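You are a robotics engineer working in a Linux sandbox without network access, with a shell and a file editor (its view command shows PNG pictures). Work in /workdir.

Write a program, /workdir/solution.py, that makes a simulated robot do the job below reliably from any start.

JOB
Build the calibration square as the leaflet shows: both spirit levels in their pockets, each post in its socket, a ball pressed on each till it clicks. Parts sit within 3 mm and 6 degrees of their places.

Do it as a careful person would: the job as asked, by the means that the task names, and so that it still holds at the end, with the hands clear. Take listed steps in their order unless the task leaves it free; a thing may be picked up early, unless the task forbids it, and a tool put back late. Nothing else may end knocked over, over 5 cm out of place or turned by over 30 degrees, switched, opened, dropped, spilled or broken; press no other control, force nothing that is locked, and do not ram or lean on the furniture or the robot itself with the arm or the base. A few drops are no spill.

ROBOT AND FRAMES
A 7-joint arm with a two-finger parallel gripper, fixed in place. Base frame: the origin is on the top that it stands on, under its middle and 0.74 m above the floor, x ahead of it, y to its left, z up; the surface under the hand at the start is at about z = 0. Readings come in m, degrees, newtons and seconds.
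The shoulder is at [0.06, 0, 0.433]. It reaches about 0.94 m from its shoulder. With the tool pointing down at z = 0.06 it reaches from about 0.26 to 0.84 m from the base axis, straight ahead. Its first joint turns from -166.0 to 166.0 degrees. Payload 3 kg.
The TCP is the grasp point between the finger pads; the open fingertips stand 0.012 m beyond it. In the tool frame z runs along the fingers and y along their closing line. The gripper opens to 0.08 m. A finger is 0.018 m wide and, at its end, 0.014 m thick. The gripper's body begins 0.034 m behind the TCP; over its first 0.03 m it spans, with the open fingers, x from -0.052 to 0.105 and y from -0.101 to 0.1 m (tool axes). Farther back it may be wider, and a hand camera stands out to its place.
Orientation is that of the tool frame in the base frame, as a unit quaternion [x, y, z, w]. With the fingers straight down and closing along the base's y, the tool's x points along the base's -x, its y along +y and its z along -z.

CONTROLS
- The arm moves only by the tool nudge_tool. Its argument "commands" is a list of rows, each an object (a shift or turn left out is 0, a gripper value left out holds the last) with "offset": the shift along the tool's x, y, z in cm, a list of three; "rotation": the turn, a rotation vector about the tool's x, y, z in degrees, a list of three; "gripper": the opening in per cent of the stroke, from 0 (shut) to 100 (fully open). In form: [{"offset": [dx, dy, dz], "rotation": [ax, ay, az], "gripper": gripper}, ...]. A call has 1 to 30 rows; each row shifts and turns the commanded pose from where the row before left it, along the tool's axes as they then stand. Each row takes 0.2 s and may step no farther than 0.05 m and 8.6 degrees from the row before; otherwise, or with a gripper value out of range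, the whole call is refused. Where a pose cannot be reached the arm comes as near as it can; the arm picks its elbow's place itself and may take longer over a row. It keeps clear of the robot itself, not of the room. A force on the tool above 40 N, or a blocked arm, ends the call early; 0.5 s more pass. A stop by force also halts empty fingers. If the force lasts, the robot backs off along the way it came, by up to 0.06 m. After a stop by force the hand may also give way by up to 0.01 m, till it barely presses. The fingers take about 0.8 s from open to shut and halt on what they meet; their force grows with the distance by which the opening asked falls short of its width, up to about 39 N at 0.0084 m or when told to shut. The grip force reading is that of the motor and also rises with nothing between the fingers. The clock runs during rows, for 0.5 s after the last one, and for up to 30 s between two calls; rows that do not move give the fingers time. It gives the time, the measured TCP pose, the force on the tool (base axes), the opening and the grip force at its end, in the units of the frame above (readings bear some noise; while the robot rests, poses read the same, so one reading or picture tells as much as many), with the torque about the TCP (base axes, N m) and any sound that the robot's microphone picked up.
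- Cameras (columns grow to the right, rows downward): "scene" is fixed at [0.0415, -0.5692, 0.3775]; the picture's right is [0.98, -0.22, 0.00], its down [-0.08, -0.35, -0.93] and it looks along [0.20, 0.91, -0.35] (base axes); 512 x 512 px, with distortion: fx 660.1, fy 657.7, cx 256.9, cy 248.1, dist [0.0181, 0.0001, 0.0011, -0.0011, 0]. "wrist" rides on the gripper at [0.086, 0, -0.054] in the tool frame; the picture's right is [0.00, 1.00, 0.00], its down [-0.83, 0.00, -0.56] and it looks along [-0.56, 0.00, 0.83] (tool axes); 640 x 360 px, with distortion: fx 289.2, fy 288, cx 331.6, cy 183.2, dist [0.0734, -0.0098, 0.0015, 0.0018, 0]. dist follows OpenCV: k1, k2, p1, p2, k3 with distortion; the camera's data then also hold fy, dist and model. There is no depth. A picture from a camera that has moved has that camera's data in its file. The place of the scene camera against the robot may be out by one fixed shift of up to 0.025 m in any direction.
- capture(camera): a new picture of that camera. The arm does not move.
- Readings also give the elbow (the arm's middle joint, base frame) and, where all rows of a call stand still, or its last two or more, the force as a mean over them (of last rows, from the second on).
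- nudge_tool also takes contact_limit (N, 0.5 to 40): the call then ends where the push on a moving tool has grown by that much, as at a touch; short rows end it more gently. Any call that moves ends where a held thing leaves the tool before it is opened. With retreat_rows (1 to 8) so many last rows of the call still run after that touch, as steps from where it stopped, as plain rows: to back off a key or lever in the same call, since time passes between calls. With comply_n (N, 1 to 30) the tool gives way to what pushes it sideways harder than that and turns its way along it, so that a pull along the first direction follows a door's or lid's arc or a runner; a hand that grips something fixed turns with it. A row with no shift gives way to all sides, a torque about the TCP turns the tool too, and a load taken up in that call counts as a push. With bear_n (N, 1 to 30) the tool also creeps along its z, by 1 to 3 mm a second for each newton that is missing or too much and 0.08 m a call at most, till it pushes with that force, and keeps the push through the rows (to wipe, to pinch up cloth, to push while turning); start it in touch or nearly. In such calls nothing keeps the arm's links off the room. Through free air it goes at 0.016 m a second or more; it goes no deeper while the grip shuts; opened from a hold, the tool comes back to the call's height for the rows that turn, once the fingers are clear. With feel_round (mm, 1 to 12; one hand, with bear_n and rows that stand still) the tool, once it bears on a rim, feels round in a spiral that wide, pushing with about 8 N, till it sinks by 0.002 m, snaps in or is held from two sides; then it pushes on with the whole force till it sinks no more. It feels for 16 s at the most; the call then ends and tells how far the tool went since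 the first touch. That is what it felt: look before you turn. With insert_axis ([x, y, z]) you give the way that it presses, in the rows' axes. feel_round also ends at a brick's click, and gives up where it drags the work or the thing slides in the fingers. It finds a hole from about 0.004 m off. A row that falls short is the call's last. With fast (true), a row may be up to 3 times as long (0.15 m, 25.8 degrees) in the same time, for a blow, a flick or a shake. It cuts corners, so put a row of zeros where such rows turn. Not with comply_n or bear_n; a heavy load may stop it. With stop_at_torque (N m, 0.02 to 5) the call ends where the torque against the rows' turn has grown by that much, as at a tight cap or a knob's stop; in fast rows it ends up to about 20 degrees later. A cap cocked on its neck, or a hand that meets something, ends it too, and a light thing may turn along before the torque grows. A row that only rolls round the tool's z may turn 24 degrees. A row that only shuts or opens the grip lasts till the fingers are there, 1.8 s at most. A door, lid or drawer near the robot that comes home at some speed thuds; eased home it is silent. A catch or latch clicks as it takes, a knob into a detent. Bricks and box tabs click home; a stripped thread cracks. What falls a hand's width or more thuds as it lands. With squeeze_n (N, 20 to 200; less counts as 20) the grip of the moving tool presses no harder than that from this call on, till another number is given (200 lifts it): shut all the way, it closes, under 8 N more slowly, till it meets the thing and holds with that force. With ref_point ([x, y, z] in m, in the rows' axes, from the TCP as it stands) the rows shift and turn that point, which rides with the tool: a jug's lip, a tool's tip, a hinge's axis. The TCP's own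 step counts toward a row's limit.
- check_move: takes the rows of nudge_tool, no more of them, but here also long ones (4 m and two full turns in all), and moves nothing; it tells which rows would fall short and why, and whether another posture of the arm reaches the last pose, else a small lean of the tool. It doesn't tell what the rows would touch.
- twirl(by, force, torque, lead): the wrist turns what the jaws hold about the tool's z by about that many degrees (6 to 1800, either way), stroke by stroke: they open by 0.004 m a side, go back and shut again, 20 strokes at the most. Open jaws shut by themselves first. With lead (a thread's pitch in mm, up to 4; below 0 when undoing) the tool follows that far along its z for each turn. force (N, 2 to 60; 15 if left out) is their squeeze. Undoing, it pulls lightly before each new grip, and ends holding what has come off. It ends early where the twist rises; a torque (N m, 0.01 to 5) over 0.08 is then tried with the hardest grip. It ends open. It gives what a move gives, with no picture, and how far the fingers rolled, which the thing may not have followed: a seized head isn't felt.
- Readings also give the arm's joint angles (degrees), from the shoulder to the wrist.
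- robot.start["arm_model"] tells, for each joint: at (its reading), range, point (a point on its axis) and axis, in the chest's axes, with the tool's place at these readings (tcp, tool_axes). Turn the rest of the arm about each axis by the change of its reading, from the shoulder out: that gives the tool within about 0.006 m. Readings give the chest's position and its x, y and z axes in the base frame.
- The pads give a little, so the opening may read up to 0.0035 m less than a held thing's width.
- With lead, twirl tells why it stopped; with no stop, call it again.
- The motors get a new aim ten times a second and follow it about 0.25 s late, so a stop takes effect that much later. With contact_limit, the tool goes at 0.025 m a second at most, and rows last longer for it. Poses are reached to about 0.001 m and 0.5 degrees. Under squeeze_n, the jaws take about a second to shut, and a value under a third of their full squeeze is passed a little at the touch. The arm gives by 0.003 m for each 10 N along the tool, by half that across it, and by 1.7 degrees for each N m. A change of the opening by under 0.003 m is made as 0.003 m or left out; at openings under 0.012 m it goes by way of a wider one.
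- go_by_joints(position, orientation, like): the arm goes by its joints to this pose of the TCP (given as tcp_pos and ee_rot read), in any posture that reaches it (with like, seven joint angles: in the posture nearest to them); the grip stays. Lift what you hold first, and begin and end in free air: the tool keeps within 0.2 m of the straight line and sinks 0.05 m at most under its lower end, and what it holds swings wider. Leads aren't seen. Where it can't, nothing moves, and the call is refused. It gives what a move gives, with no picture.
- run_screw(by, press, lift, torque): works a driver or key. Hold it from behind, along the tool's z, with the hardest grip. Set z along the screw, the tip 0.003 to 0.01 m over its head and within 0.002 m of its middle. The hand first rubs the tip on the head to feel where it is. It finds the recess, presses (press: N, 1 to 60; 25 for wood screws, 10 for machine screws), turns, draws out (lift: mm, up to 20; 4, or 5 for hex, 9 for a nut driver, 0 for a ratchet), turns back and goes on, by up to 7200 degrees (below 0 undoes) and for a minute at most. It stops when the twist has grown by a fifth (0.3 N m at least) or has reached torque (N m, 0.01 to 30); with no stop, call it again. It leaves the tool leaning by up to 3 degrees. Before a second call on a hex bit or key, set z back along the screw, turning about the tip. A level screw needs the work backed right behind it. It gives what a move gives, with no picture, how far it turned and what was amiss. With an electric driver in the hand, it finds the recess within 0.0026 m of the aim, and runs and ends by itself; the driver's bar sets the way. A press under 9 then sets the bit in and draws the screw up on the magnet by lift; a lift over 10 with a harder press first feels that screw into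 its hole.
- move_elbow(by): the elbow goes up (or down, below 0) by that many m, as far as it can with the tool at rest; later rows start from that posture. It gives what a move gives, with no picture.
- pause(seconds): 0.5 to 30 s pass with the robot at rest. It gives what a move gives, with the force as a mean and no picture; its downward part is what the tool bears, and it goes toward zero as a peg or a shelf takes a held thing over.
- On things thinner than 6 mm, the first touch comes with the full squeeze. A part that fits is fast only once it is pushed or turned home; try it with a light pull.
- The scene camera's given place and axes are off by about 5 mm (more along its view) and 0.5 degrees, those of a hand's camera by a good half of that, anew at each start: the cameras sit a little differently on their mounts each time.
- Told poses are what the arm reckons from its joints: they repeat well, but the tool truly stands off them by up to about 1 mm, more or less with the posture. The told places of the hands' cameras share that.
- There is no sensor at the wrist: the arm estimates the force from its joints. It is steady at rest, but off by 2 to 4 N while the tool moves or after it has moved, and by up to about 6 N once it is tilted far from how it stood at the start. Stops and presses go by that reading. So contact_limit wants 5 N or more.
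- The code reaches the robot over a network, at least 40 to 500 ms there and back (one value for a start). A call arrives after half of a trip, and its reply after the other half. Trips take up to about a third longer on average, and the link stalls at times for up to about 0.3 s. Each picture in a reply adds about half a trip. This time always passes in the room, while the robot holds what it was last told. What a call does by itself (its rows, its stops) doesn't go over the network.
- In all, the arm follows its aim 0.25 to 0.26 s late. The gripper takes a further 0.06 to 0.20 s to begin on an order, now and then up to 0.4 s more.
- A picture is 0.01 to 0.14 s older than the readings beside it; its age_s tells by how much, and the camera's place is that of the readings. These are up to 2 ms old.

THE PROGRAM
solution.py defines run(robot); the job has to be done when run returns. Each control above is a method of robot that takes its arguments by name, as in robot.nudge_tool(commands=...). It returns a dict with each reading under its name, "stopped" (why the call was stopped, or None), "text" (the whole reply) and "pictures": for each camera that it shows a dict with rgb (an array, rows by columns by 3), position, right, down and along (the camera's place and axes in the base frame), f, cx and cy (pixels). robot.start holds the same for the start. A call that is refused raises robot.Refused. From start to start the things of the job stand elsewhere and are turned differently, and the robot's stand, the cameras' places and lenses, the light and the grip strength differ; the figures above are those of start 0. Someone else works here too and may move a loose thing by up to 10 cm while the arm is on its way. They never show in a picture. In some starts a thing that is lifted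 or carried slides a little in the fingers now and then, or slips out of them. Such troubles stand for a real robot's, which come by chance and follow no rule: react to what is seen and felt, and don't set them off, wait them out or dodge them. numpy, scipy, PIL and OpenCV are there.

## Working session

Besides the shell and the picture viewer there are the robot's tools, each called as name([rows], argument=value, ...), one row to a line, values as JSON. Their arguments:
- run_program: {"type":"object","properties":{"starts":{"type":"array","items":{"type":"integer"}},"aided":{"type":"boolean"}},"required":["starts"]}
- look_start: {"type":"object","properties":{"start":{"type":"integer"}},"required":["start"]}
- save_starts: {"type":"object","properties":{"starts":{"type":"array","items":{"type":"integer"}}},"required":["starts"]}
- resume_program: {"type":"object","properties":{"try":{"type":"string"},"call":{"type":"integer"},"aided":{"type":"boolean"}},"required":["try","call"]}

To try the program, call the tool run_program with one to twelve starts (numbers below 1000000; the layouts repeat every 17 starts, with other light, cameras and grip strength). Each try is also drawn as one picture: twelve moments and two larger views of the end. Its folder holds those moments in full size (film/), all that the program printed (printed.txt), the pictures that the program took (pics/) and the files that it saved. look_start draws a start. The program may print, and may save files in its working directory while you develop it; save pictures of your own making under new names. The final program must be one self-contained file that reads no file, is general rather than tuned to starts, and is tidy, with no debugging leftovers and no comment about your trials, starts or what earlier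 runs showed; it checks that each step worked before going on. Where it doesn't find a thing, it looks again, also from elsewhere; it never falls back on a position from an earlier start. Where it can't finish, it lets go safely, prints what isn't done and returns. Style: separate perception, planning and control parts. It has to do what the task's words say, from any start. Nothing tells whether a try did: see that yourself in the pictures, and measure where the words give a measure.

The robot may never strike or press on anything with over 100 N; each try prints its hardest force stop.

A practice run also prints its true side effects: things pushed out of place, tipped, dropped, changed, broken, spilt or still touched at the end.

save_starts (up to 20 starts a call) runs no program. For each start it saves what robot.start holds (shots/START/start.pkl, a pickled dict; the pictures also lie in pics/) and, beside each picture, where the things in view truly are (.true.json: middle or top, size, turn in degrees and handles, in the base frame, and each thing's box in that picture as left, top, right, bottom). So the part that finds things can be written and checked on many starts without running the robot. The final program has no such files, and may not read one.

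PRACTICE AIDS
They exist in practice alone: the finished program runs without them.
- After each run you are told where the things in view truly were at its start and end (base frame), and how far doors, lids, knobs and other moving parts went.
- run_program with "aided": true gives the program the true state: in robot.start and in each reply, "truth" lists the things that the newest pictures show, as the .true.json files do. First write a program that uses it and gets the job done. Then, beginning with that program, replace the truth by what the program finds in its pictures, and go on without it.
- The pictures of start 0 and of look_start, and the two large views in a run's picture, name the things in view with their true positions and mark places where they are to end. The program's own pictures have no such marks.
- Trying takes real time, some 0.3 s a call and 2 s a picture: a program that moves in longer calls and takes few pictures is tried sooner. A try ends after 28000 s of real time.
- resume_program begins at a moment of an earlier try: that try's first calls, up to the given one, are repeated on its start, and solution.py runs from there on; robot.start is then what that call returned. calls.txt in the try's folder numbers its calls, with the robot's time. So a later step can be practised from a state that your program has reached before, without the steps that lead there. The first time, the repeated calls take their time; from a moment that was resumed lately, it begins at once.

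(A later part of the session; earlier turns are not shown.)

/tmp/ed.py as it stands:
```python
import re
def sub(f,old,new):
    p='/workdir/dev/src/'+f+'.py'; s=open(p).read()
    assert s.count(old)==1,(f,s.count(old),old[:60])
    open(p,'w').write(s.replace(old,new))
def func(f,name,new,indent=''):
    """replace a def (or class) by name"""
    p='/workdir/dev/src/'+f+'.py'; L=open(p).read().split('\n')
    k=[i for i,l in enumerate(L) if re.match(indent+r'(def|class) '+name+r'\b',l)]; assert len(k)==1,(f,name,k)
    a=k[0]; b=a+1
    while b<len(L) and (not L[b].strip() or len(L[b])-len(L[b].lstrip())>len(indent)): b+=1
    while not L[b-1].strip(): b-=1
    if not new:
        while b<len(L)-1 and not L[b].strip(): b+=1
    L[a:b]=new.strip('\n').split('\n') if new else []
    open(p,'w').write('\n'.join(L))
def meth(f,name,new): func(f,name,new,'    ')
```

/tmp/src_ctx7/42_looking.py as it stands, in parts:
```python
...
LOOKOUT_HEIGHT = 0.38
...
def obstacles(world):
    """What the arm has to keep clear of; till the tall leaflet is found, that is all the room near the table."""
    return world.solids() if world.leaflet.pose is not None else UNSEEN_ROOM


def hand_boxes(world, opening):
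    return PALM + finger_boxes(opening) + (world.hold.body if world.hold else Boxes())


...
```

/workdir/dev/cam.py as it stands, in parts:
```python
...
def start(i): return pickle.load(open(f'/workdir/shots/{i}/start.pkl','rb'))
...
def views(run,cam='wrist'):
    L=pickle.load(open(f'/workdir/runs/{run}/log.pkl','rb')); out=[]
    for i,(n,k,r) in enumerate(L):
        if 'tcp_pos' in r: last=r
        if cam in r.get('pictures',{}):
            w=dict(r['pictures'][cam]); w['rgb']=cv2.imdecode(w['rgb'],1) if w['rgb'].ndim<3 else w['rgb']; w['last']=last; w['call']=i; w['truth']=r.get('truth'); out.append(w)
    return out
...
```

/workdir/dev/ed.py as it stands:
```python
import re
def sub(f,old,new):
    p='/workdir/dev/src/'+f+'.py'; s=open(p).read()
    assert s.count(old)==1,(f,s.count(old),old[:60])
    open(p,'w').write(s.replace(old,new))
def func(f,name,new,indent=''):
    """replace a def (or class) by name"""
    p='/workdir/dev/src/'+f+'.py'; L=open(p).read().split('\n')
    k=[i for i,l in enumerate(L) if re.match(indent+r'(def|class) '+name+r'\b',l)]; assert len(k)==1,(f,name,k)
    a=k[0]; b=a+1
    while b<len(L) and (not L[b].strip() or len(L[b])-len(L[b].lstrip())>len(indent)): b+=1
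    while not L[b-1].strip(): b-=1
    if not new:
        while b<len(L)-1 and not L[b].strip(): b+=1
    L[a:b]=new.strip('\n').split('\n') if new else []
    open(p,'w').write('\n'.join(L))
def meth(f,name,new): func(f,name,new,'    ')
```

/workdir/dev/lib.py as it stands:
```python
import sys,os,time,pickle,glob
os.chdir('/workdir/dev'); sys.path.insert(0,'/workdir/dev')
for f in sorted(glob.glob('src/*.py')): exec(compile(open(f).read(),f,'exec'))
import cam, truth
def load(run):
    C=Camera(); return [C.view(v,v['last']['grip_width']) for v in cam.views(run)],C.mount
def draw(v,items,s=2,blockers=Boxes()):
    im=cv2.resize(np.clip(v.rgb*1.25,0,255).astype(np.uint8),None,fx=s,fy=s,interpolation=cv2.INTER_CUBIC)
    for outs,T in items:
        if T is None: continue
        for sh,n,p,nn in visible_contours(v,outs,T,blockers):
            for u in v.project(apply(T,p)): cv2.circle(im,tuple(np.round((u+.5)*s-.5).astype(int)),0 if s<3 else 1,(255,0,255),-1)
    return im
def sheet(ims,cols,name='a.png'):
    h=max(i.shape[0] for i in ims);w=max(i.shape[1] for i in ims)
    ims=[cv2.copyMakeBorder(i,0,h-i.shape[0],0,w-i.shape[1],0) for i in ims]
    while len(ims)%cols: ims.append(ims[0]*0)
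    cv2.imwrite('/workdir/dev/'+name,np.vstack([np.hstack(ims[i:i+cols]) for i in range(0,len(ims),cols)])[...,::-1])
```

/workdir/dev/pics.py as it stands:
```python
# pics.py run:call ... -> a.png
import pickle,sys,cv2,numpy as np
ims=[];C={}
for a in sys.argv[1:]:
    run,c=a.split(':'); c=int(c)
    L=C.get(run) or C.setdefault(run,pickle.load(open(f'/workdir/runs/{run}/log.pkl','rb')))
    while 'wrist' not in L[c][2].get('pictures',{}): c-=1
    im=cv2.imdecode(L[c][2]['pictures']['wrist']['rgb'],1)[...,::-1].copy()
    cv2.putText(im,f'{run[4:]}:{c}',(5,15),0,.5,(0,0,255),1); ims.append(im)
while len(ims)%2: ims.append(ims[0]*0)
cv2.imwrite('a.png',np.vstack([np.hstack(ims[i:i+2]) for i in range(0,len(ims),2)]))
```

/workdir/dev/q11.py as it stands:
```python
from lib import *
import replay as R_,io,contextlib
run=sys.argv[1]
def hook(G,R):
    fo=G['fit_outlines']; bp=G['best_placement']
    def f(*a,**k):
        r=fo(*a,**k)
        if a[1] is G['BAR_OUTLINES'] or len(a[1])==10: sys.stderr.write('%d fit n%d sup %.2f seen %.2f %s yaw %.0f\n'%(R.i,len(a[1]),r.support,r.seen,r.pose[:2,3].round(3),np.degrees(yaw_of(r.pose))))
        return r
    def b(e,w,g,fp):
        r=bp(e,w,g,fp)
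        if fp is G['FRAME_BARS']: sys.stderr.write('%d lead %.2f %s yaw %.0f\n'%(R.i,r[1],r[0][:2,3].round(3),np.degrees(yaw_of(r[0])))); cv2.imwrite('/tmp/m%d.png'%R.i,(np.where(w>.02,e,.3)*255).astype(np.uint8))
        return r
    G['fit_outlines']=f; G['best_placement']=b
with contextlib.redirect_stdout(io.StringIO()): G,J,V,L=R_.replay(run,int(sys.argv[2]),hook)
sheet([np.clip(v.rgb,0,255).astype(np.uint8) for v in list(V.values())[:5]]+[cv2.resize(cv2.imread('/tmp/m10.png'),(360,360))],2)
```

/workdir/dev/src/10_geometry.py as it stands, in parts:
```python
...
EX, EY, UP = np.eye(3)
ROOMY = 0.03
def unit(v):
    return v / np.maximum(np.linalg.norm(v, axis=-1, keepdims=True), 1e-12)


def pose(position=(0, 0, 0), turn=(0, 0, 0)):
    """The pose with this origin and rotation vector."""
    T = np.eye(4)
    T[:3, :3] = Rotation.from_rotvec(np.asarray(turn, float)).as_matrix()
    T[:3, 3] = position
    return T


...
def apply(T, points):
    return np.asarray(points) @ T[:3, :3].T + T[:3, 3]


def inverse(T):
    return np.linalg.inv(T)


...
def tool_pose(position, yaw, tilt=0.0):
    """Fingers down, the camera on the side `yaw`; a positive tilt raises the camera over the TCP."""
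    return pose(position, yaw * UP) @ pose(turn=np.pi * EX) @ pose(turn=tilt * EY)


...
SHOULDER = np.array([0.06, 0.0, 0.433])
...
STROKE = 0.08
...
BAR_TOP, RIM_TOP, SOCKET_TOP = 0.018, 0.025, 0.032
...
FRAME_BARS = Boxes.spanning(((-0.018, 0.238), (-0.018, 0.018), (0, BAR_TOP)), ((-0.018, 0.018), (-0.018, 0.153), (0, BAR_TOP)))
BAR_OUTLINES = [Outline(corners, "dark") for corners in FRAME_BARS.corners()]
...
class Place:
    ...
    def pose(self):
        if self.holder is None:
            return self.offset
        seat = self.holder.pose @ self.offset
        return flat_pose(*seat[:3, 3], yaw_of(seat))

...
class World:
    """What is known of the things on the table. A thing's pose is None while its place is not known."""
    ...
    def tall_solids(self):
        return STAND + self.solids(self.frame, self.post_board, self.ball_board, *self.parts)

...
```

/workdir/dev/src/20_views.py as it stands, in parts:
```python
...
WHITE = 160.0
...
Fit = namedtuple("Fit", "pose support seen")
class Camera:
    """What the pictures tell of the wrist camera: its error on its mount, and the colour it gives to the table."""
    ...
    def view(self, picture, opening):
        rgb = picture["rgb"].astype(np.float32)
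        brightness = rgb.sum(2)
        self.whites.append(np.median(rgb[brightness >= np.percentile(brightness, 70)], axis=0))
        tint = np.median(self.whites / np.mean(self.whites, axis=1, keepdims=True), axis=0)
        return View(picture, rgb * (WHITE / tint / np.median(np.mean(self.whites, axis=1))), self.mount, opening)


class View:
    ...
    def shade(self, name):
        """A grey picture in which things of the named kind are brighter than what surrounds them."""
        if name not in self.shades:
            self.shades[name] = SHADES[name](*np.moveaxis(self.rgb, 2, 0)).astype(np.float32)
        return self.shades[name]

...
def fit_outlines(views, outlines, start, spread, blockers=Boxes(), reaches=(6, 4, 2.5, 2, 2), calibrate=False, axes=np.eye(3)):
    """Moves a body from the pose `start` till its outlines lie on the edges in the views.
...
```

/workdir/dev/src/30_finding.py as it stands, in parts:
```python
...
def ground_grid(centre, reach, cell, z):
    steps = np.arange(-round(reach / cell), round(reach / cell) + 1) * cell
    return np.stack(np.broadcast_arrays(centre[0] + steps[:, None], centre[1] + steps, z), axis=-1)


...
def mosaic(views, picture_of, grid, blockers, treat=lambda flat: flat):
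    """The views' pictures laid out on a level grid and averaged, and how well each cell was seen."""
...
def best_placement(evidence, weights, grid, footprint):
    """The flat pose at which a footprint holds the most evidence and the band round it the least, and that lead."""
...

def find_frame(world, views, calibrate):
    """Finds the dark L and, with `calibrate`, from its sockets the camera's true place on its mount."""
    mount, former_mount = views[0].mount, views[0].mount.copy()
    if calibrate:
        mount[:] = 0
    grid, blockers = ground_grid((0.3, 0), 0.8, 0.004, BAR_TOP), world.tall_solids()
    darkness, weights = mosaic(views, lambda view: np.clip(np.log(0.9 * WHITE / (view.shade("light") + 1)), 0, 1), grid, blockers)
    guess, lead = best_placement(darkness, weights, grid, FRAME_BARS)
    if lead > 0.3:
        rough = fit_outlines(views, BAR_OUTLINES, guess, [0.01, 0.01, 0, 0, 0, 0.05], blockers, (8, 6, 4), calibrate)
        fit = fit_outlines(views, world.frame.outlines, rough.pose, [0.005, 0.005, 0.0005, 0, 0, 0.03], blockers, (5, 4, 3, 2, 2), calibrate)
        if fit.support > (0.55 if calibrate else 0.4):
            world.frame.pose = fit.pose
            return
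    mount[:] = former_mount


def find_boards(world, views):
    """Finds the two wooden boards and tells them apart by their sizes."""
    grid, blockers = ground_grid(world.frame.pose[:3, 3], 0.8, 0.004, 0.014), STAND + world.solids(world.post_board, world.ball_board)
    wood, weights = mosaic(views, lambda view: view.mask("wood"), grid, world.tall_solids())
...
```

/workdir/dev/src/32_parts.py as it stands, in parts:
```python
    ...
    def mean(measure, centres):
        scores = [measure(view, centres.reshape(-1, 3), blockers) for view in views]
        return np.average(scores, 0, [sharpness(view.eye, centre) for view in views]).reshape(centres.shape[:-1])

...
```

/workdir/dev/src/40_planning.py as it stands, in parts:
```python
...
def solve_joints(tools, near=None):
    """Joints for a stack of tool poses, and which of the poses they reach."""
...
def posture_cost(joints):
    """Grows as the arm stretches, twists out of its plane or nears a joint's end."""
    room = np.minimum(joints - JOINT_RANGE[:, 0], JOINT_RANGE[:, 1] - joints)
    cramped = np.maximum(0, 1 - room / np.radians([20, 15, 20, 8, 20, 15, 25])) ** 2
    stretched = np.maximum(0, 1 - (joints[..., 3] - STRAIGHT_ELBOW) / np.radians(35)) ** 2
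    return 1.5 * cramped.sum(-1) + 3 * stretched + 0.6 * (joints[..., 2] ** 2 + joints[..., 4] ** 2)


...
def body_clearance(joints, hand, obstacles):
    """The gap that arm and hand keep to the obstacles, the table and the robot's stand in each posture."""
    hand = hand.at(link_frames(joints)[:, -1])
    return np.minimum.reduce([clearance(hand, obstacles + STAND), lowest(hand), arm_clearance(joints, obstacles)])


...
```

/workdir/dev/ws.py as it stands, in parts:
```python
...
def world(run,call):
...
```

View /workdir/dev/a.png

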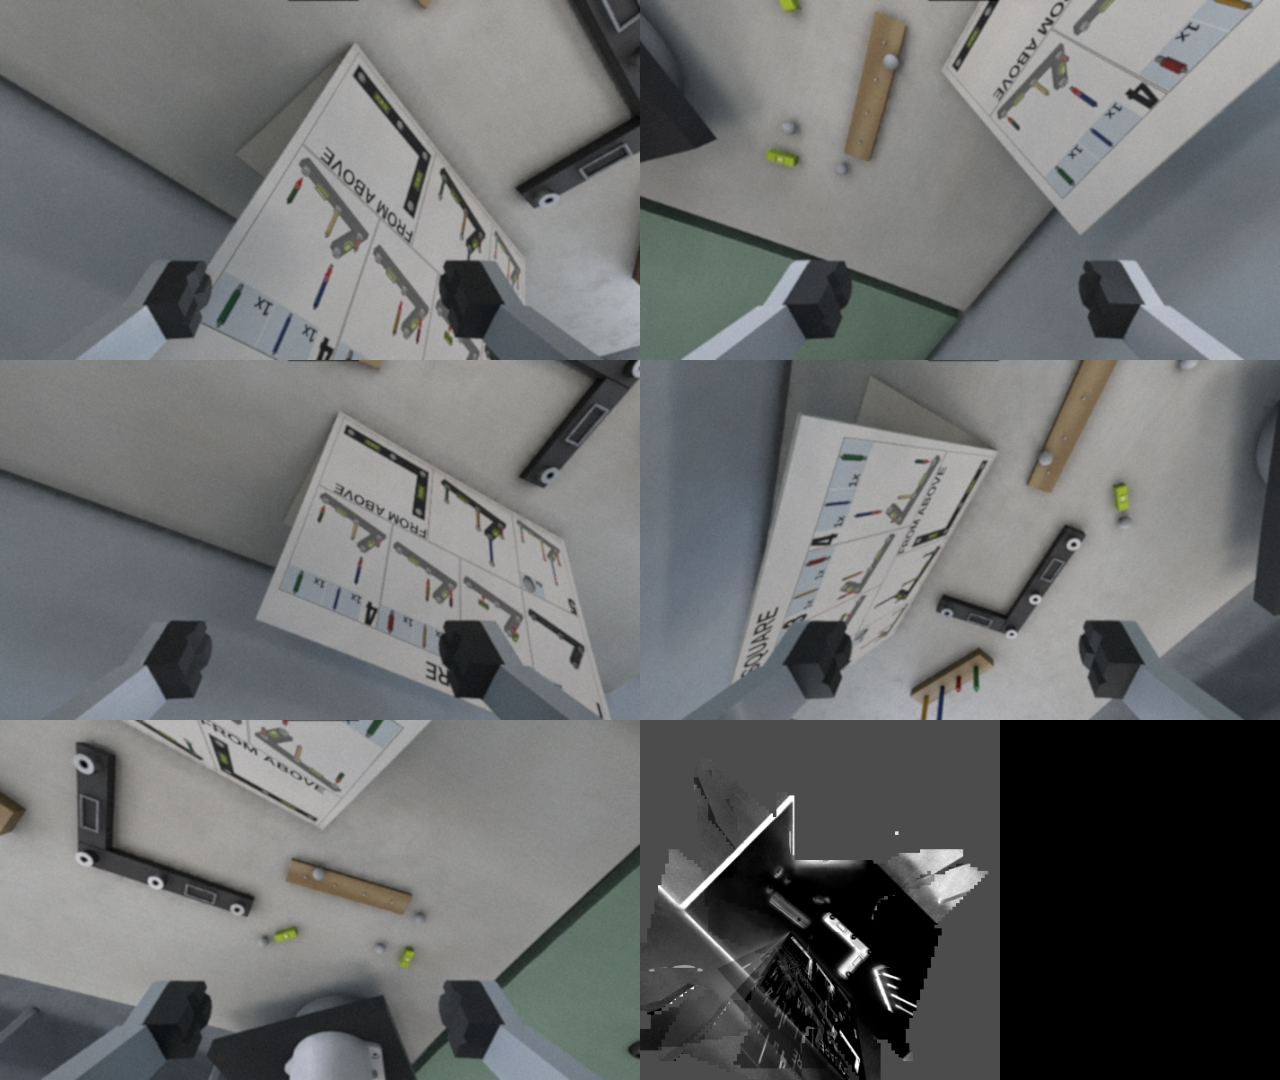

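```bash
cd /workdir/dev; cat > q12.py <<'E'
from lib import *
seen={}
for f in sorted(glob.glob('/workdir/runs/0{}*/log.pkl'.format('2[4-8]')))+sorted(glob.glob('/workdir/runs/031*/log.pkl')):
    k=int(f.split('start')[1].split('/')[0])
    if len(seen.setdefault(k%17,[]))>=2: continue
    L=pickle.load(open(f,'rb')); T={}
    for n,kk,r in L[:40]:
        for t in r.get('truth') or []: T.setdefault(t['name'],t)
    lf,fr=T['leaflet'],T['calibration frame']; a=np.radians(lf['yaw']); n=np.array([-np.sin(a),np.cos(a)]); o=np.array(lf['centre'][:2])-0.077*n
    b=np.radians(fr['yaw']); org=np.array(fr['centre'][:2])-np.array([[np.cos(b),-np.sin(b)],[np.sin(b),np.cos(b)]])@(0.11,0.0675)
    s=np.array(L[0][2]['tcp_pos']); seen[k%17].append((s.round(2),round((s[:2]-o)@n,2),round((org-o)@n,2),round((org-o)@(n[1],-n[0]),2),round(-o@n,2)))
for k in sorted(seen): print(k,*[('start',*x[:2]) for x in seen[k]],'frame y,x %.2f %.2f base %.2f'%seen[k][0][2:])
E
OMP_NUM_THREADS=1 python q12.py | sed 's/np.float64//g; s/array//g'
```

```text
0 ('start', ([0.5 , 0.25, 0.25]), (0.03)) ('start', ([0.36, 0.37, 0.25]), (-0.1)) frame y,x -0.18 -0.06 base -0.48
1 ('start', ([0.33, 0.28, 0.29]), (-0.18)) ('start', ([0.33, 0.28, 0.29]), (-0.18)) frame y,x -0.22 -0.05 base -0.43
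2 ('start', ([0.32, 0.45, 0.27]), (-0.01)) ('start', ([0.21, 0.42, 0.33]), (-0.05)) frame y,x -0.15 -0.21 base -0.48
3 ('start', ([ 0.4 , -0.29,  0.29]), (-0.05)) ('start', ([ 0.34, -0.35,  0.32]), (-0.12)) frame y,x -0.26 -0.13 base -0.44
4 ('start', ([ 0.47, -0.11,  0.33]), (0.16)) ('start', ([0.43, 0.14, 0.25]), (-0.08)) frame y,x -0.35 0.23 base 0.15
5 ('start', ([ 0.45, -0.21,  0.34]), (-0.2)) ('start', ([ 0.44, -0.2 ,  0.33]), (-0.21)) frame y,x -0.13 -0.09 base -0.40
6 ('start', ([0.35, 0.33, 0.26]), (-0.42)) ('start', ([0.35, 0.34, 0.26]), (-0.43)) frame y,x -0.22 -0.08 base -0.41
7 ('start', ([0.35, 0.36, 0.3 ]), (-0.48)) ('start', ([0.32, 0.42, 0.26]), (-0.54)) frame y,x -0.38 -0.01 base -0.46
8 ('start', ([ 0.3 , -0.37,  0.3 ]), (-0.45)) ('start', ([ 0.3 , -0.37,  0.3 ]), (-0.45)) frame y,x -0.37 0.13 base -0.10
9 ('start', ([ 0.45, -0.1 ,  0.25]), (-0.04)) ('start', ([0.29, 0.41, 0.33]), (-0.51)) frame y,x -0.15 -0.04 base -0.42
10 ('start', ([ 0.56, -0.02,  0.25]), (-0.16)) ('start', ([ 0.55, -0.07,  0.27]), (-0.11)) frame y,x -0.41 0.02 base -0.21
11 ('start', ([0.46, 0.32, 0.33]), (-0.14)) ('start', ([0.35, 0.36, 0.24]), (-0.08)) frame y,x -0.30 0.04 base -0.35
12 ('start', ([0.45, 0.33, 0.29]), (-0.14)) ('start', ([ 0.48, -0.07,  0.28]), (-0.53)) frame y,x -0.36 -0.03 base -0.51
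13 ('start', ([0.23, 0.48, 0.25]), (-0.25)) ('start', ([0.04, 0.48, 0.3 ]), (-0.44)) frame y,x -0.45 0.11 base -0.47
14 ('start', ([0.51, 0.05, 0.33]), (-0.39)) ('start', ([0.29, 0.39, 0.26]), (-0.06)) frame y,x -0.25 0.01 base -0.46
15 ('start', ([-0.14, -0.53,  0.34]), (-0.53)) ('start', ([ 0.09, -0.5 ,  0.34]), (-0.31)) frame y,x -0.34 0.02 base -0.48
16 ('start', ([0.48, 0.08, 0.33]), (-0.34)) ('start', ([0.34, 0.3 , 0.28]), (-0.1)) frame y,x -0.23 -0.07 base -0.36
```

```bash
cd /workdir/dev; python - <<'E'
import pickle,glob
for f in sorted(glob.glob('/workdir/runs/0[123]*/log.pkl')):
    k=int(f.split('start')[1].split('/')[0])
    if k%17==4 and '030' not in f: print(f[14:-8],pickle.load(open(f,'rb'))[0][2]['tcp_pos'],end='; ')
E
OMP_NUM_THREADS=1 python q11.py 026_start72 12
```

```text
016_start4 [0.2122, 0.479, 0.2748]; 020_start38 [0.4286, 0.227, 0.3405]; 023_start38 [0.4286, 0.227, 0.3405]; 026_start72 [0.4719, -0.112, 0.332]; 028_start89 [0.4327, 0.1444, 0.2452]; 029_start208 [0.4748, 0.1011, 0.3039]; 031_start106 [0.4857, 0.2782, 0.2572]; 10 lead 0.65 [0.452 0.396] yaw -104
Traceback (most recent call last):
  File "/workdir/dev/q11.py", line 15, in <module>
    with contextlib.redirect_stdout(io.StringIO()): G,J,V,L=R_.replay(run,int(sys.argv[2]),hook)
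                                                            ~~~~~~~~~^^^^^^^^^^^^^^^^^^^^^^^^^^^
  File "/workdir/dev/replay.py", line 32, in replay
    try: J.run()
         ~~~~~^^
  File "sol", line 2221, in run
  File "sol", line 2129, in survey
  File "sol", line 1201, in update_world
  File "sol", line 724, in find_frame
  File "/workdir/dev/q11.py", line 8, in f
    if a[1] is G['BAR_OUTLINES'] or len(a[1])==10: sys.stderr.write('%d fit n%d sup %.2f seen %.2f %s yaw %.0f\n'%(R.i,len(a[1]),r.support,r.seen,r.pose[:2,3].round(3),np.degrees(yaw_of(r.pose))))
               ~^^^^^^^^^^^^^^^^
KeyError: 'BAR_OUTLINES'
```

View /workdir/dev/a.png

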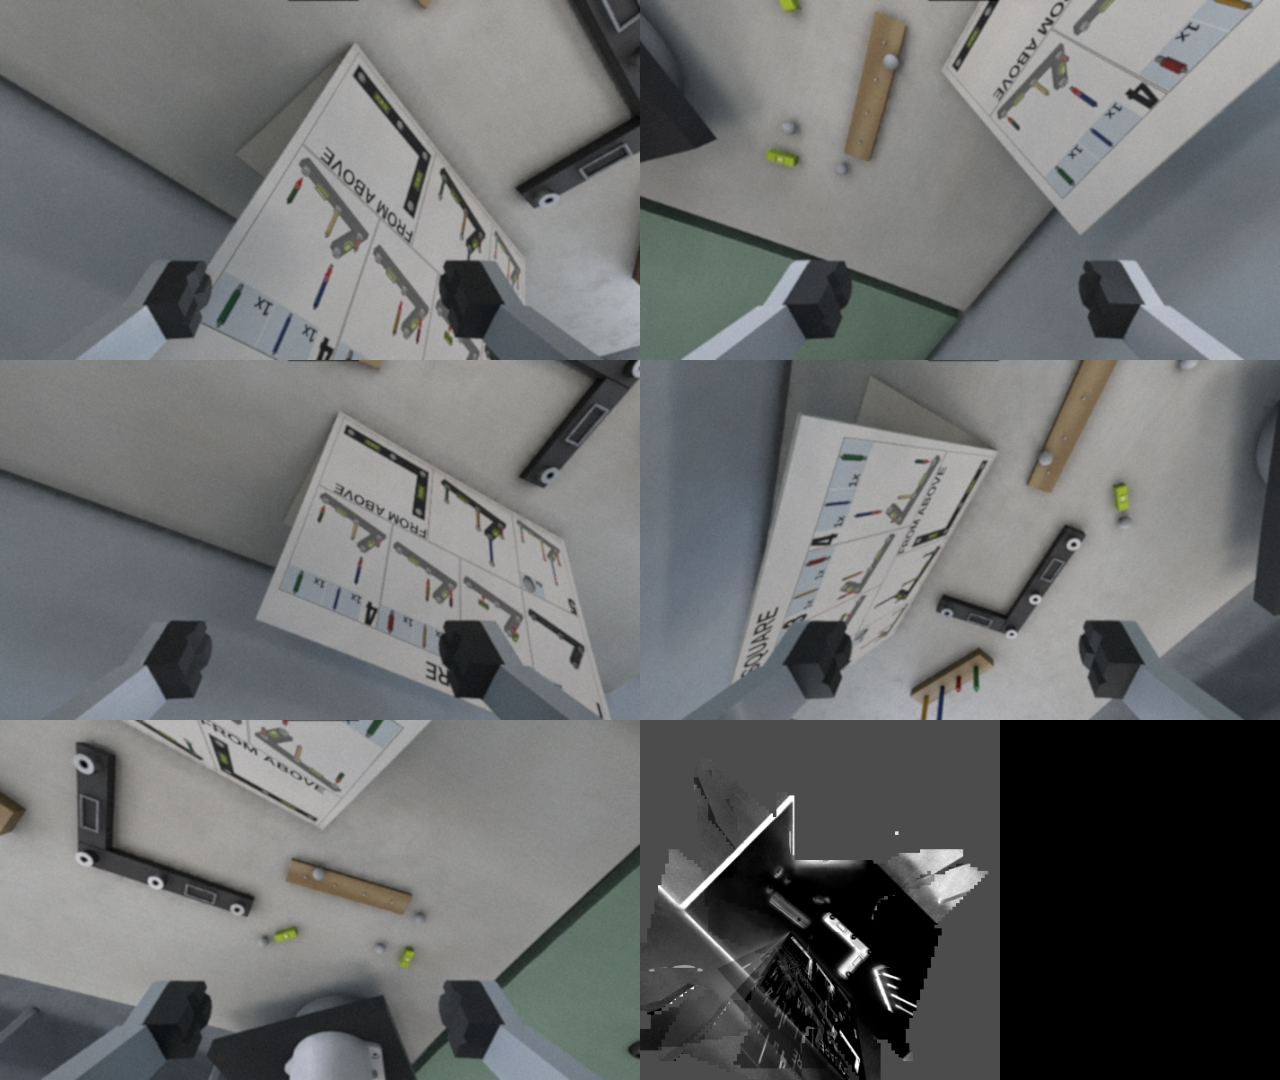

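```bash
cd /workdir/dev; python pics.py 026_start72:1 026_start72:4 026_start72:6 026_start72:8; python - <<'E'
import cv2; a=cv2.imread('/workdir/dev/a.png'); cv2.imwrite('/workdir/dev/a.png',cv2.resize(a,None,fx=.7,fy=.7,interpolation=cv2.INTER_AREA))
E
```

```text
(no output)
```

View /workdir/dev/a.png

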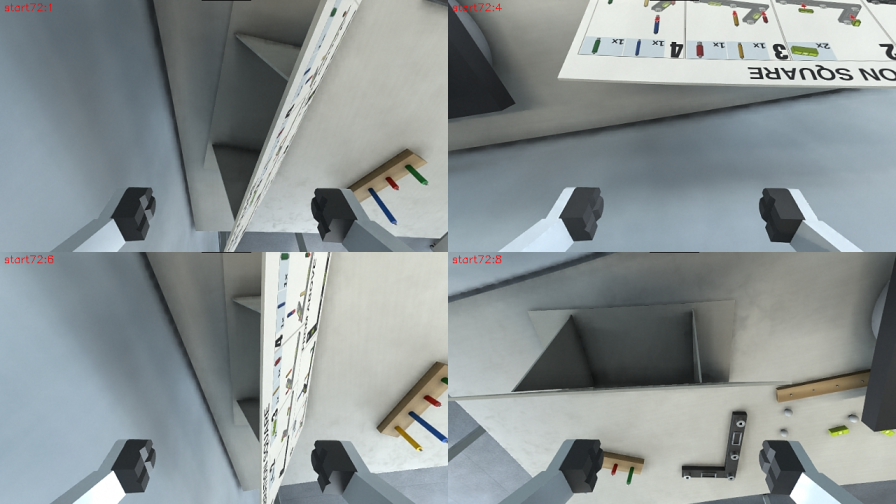

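```bash
cd /workdir/dev; cat > cal.py <<'E'
# cal.py [patch]: find_frame on the first five views of all recorded runs
from lib import *
import lib
from multiprocessing import Pool
if not os.path.exists('/tmp/first5.pkl'):
    D={}
    for f in sorted(glob.glob('/workdir/runs/0[23]*/log.pkl')):
        k=int(f.split('start')[1].split('/')[0]); L=pickle.load(open(f,'rb'))
        P=[r['pictures']['wrist'] for n,kk,r in L[1:11] if n=='capture']
        if len(P)==5: D[k]=P
    pickle.dump(D,open('/tmp/first5.pkl','wb'))
D=pickle.load(open('/tmp/first5.pkl','rb'))
def one(k):
    C=Camera(); V=[C.view(dict(p,rgb=cv2.imdecode(p['rgb'],1)),.08) for p in D[k]]; w=World(); t=time.process_time()
    find_frame(w,V,True)
    if w.frame.pose is None: return k,0,np.zeros(3),C.mount,0
    return k,fit_outlines(V,w.frame.outlines,w.frame.pose,[1e-5]*3+[0]*3,w.tall_solids(),(2,)).support,w.frame.pose[:3,3],C.mount.copy(),time.process_time()-t
if __name__=='__main__':
    R=Pool(2).map(one,sorted(D)); print(len(R),'median sup %.2f time %.1f'%(np.median([r[1] for r in R]),np.mean([r[4] for r in R])))
    for k,s,p,m,t in R:
        e=np.linalg.norm(p-np.median([r[2] for r in R if r[0]%17==k%17],0))*1e3
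        if s<.75 or e>5: print(k,'sup %.2f err %.1f'%(s,e),(m[:3]*1e3).round(1),np.degrees(m[3:]).round(2))
E
OMP_NUM_THREADS=1 timeout 570 python cal.py
```

```text
86 median sup 0.95 time 0.9
108 sup 0.00 err 567.4 [0. 0. 0.] [0. 0. 0.]
```

```bash
cd /workdir/dev; python - <<'E'
from ed import *
func('30_finding','find_frame','''
def find_frame(world, views, calibrate):
    """Finds the dark L and, with `calibrate`, from its sockets the camera's true place on its mount."""
    mount, former_mount = views[0].mount, views[0].mount.copy()
    first_mount = np.zeros(6) if calibrate else former_mount
    mount[:] = first_mount
    grid, blockers = ground_grid((0.3, 0), 0.8, 0.004, BAR_TOP), world.tall_solids()
    darkness, weights = mosaic(views, lambda view: np.clip(np.log(0.9 * WHITE / (view.shade("light") + 1)), 0, 1), grid, blockers)
    guess, lead = best_placement(darkness, weights, grid, FRAME_BARS)
    best, best_mount = Fit(world.frame.pose, 0.55 if calibrate else 0.4, 0.0), former_mount
    for side in (0 * EX, EX, -EX, EY, -EY):
        if lead < 0.3 or best.support > 0.75:
            break
        mount[:] = first_mount
        rough = fit_outlines(views, BAR_OUTLINES, guess @ pose(0.012 * side), [0.01, 0.01, 0, 0, 0, 0.05], blockers, (8, 6, 4), calibrate)
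        fit = fit_outlines(views, world.frame.outlines, rough.pose, [0.005, 0.005, 0.0005, 0, 0, 0.03], blockers, (5, 4, 3, 2, 2), calibrate)
        if fit.support > best.support:
            best, best_mount = fit, mount.copy()
    world.frame.pose, mount[:] = best.pose, best_mount
''')
func('42_looking','lookout_spots','') if False else None
func('42_looking','lookouts','''
def lookout_spots(world, start):
    """Places for the tool that are surely on this side of the wall: before the leaflet, or else over the frame, or else inward of the start."""
    if world.frame.pose is None:
        inward = unit((SHOULDER - start) * (1, 1, 0))
        return np.array([start * (1, 1, 0) + step * inward + z * UP for step in (0, 0.06, 0.12) for z in (LOOKOUT_HEIGHT, LOOKOUT_HEIGHT + 0.1)])
    centre = world.frame.pose[:3, 3]
    reach, heights = (0.2, [LOOKOUT_HEIGHT]) if world.leaflet.pose is None else (0.42, [0.22, 0.34])
    spots = np.vstack([ground_grid(centre, reach, 0.1, z).reshape(-1, 3) for z in heights])
    spots = spots[np.linalg.norm((spots - centre)[:, :2], axis=1) < reach + 0.01]
    return spots if world.leaflet.pose is None else spots[apply(inverse(world.leaflet.pose), spots)[:, 1] < 0]


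def lookouts(world, start):
    """Free tool poses from which to view the table, and their joints."""
    spots = lookout_spots(world, start)
    radius = np.linalg.norm((spots - SHOULDER)[:, :2], axis=1)
    tools = np.array([tool_pose(spot, np.radians(yaw), np.radians(12)) for spot in spots for yaw in range(0, 360, 60)])
    tools = tools[np.repeat((radius > 0.3) & (radius < 0.72), 6)]
    joints, reached = solve_joints(tools)
    free = reached & (body_clearance(joints, hand_boxes(world, STROKE), obstacles(world)) >= ROOMY) & (posture_cost(joints) < 1.5)
    return tools[free], joints[free]
''')
E
grep -n "centre" src/42_looking.py | tail -8; OMP_NUM_THREADS=1 timeout 570 python cal.py
```

```text
38:    spots = np.vstack([ground_grid(centre, reach, 0.1, z).reshape(-1, 3) for z in heights])
39:    spots = spots[np.linalg.norm((spots - centre)[:, :2], axis=1) < reach + 0.01]
56:    centre = world.frame.pose[:3, 3] if world.frame.pose is not None else views[0].tool[:3, 3]
57:    known = np.array([thing.middle for thing in world.things if thing.pose is not None and thing is not world.leaflet] + [centre])
58:    points = ground_grid(centre, 0.72, 0.04, 0.01).reshape(-1, 3)
64:    interest = 0.3 * nearness(centre[None], 0.3) + nearness(known, 0.1) + (12 * nearness(np.array(hints), 0.08) if hints else 0)
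68:        points, interest = np.vstack([points, circle(0.38, 0.13, centre[:2])]), np.append(interest, np.full(32, 10.0))
72:    options = [Lookout(tool, posture, cover(views[0].from_tool(tool), points, blockers)) for tool, posture in zip(*lookouts(world, centre))]
86 median sup 0.95 time 1.0
```

```bash
cd /workdir/dev; ls; wc -l src/*.py; ls ../runs | tail -30; cat tr.sh
```

```text
a.png
b.png
b1.py
b2.py
b3.py
b4.py
b5.py
ba0.py
bc.py
build.py
c1.py
cal.py
calls.py
cam.py
ce.py
ce2.py
ce3.py
ce4.py
chk.py
crops.py
cs.py
d1.py
d2.py
d3.py
d4.py
d5.py
d6.py
d7.py
d8.py
ds.py
e029.txt
e1.py
e2.py
e3.py
e4.py
e5.py
ed.py
fh.py
fk0.py
fr.py
h0.py
h1.py
h2.py
hand0.py
he.py
he10.py
he2.py
he3.py
he4.py
he5.py
he6.py
he7.py
he8.py
he9.py
hs.py
hv.py
kin0.py
lf.py
lib.py
logwrap.py
lp.py
lp2.py
lp3.py
lr.py
meas.py
meas2.py
mont.py
ms0.png
ms1.png
ms2.png
mw0.png
mw1.png
mw2.png
new_track.py
ns.py
ns2.py
ns3.py
o1.txt
o2.txt
old_new_collar.txt
old_slip.py
p1.py
pe.py
pics.py
plotlay.py
pt.py
pt2.py
pt3.py
q1.py
q10.py
q11.py
q12.py
q2.py
q3.py
q4.py
q5.py
q6.py
q7.py
q8.py
q9.py
r1.py
r2.py
replay.py
s1.py
s2.py
sl.py
sl2.py
sp.py
src
st.py
t1.py
t2.py
t3.py
t4.py
t5.py
t6.py
t7.py
t8.py
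t9.py
te.py
tile.py
tr.sh
trap.py
truth.py
truthlog.py
ts.py
tw.py
ws.py
x_oracle.py
x_probe.py
x_probe2.py
x_survey.py
xlib.py
   439 src/10_geometry.py
   234 src/20_views.py
   129 src/30_finding.py
   340 src/32_parts.py
   181 src/34_tracking.py
   159 src/40_planning.py
    86 src/42_looking.py
   278 src/44_grasping.py
   114 src/50_control.py
   191 src/52_hand.py
   137 src/60_job.py
  2288 total
028_start93
028_start94
028_start95
028_start96
028_start97
029_start200
029_start201
029_start202
029_start203
029_start204
029_start205
029_start206
029_start207
029_start208
029_start209
029_start210
029_start211
030_start208
031_start100
031_start101
031_start102
031_start103
031_start104
031_start105
031_start106
031_start107
031_start108
031_start109
031_start98
031_start99
#!/bin/bash
# tr.sh run from to
awk -v a=$2 -v b=$3 '$1>=a && $1<=b' ../runs/$1/trace.txt | grep -v "sits_at.*None" | cut -c1-${4:-140}
```

```bash
cd /workdir/dev; cat src/60_job.py
```

```text
# =============================================================================================
# The job
# =============================================================================================

class Job:
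    """Looks the table over, fills the places in the leaflet's order, and checks the work."""

    LOOKS_A_ROUND, ROUNDS = 3, 6
    TRIES_A_PLACE = 15

    def __init__(self, robot):
        self.arm, self.world = Arm(robot), World()
        self.hand = Hand(self.arm, self.world)
        self.avoided = []
        self.tries = dict.fromkeys(self.world.places, 0)
        self.once_filled = set()

    @contextmanager
    def noting_setbacks(self, doing):
        try:
            yield
        except Setback as setback:
            print(f"{doing}: {setback}.")

    def survey(self):
        """Looks all round from high up, then from wherever that tells most."""
        views, tools = [self.arm.look()], panorama(self.arm.tool)
        self.arm.slide(shifted(self.arm.aim, (tools[0] - self.arm.aim)[:3, 3]), step=0.04)
        for tool, joints, reached in zip(tools, *solve_joints(np.array(tools))):
            with self.noting_setbacks("Looking round"):
                if reached:
                    self.arm.follow([joints], tool)
                    views.append(self.arm.look())
        update_world(self.world, views, calibrate=True)
        self.search([], self.world.things, views)

    def search(self, hints, wanted, survey_views=None):
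        """Looks from one new place after another, near the hints first, till the wanted things and those just lost are found."""
        world, arm, surveying = self.world, self.arm, survey_views is not None
        if world.hold is None and arm.opening < STROKE - 0.005:
            arm.grip(STROKE)
        views = survey_views or [arm.look().past(world.hold)]
        for done in range(self.ROUNDS):
            lost = [thing for thing in world.missing if thing in wanted or thing.last_seen is not None]
            if done > surveying and not lost:
                break
            where = hints + [thing.last_seen for thing in lost if thing.last_seen is not None]
            for lookout in plan_looks(world, views, where if done < self.ROUNDS // 2 else [], arm.joints, self.LOOKS_A_ROUND):
                with self.noting_setbacks("Looking round"):
                    self.hand.travel(lookout.joints, lookout.tool)
                    views.append(self.hand.look())
            update_world(world, views, calibrate=surveying)
        for thing in world.things:
            thing.last_seen = None

    def open_places(self):
        """The places that are still to fill and whose holders stand ready, in their order."""
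        return [place for place in self.world.places if place.occupant is None and place.ready and self.tries[place] < self.TRIES_A_PLACE]

    def work_at(self, place):
        """Brings a part to the place, or a step nearer to it."""
        world = self.world
        if world.hold is None:
            way = plan_pick(world, place, self.avoided)
            if way is None:
                self.tries[place] += self.TRIES_A_PLACE // 3
                raise Setback("no part for it is in reach")
            self.attempt(self.hand.take, way)
        way = way_to_put(world, world.hold, place, self.avoided) if world.hold.part in place.parts else None
        if way is not None:
            self.attempt(self.hand.put, way)
        else:
            self.set_down()
            self.search([self.arm.tool[:3, 3]], [])

    def set_down(self):
        way = way_to_stopover(self.world, self.world.hold, free_spots(self.world), self.avoided)
        if way is None:
            raise Setback("there is nowhere to put the part")
        self.attempt(self.hand.put, way)
        self.avoided.append((way.tool, Setback.blame))

    def attempt(self, step, way):
        """Takes a step along a way; a way that fails is shunned from then on."""
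        try:
            step(way)
        except Setback as setback:
            self.avoided.append((way.tool, setback.blame))
            raise

    def build(self):
        """Fills the open places. One that was given up is tried again when another has been filled, for that may have made room."""
        while self.open_places():
            place = self.open_places()[0]
            self.tries[place] += 1
            try:
                self.work_at(place)
            except Setback as setback:
                print(f"At {place.name}: {setback}.")
                self.recover(place, setback)
            if place.occupant is not None and place not in self.once_filled:
                self.once_filled.add(place)
                self.tries = {other: min(count, 2 * self.TRIES_A_PLACE // 3) for other, count in self.tries.items()}

    def recover(self, place, setback):
        """Backs off and, unless all is plain, looks how things stand."""
        spot = self.arm.tool[:3, 3]
        with self.noting_setbacks("Backing off"):
            self.hand.back_off()
            if isinstance(setback, Mismatch):
                return
            self.hand.rise()
        self.search([spot], place.parts + [place.holder])

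    def let_go(self):
        """Sets down whatever is still in the hand, and takes the hand away."""
        for _ in range(3):
            with self.noting_setbacks("Letting go"):
                self.hand.back_off()
                if self.world.hold is not None:
                    self.set_down()
                self.hand.rise()
                return

    def run(self):
        self.survey()
        while self.open_places():
            self.build()
            self.search([place.pose[:3, 3] for place in self.world.places if place.occupant and place.ready], [])
        self.let_go()
        for place in self.world.places:
            if place.occupant is None or not place.ready:
                print(f"Not done: {place.name}.")


def run(robot):
    Job(robot).run()
```

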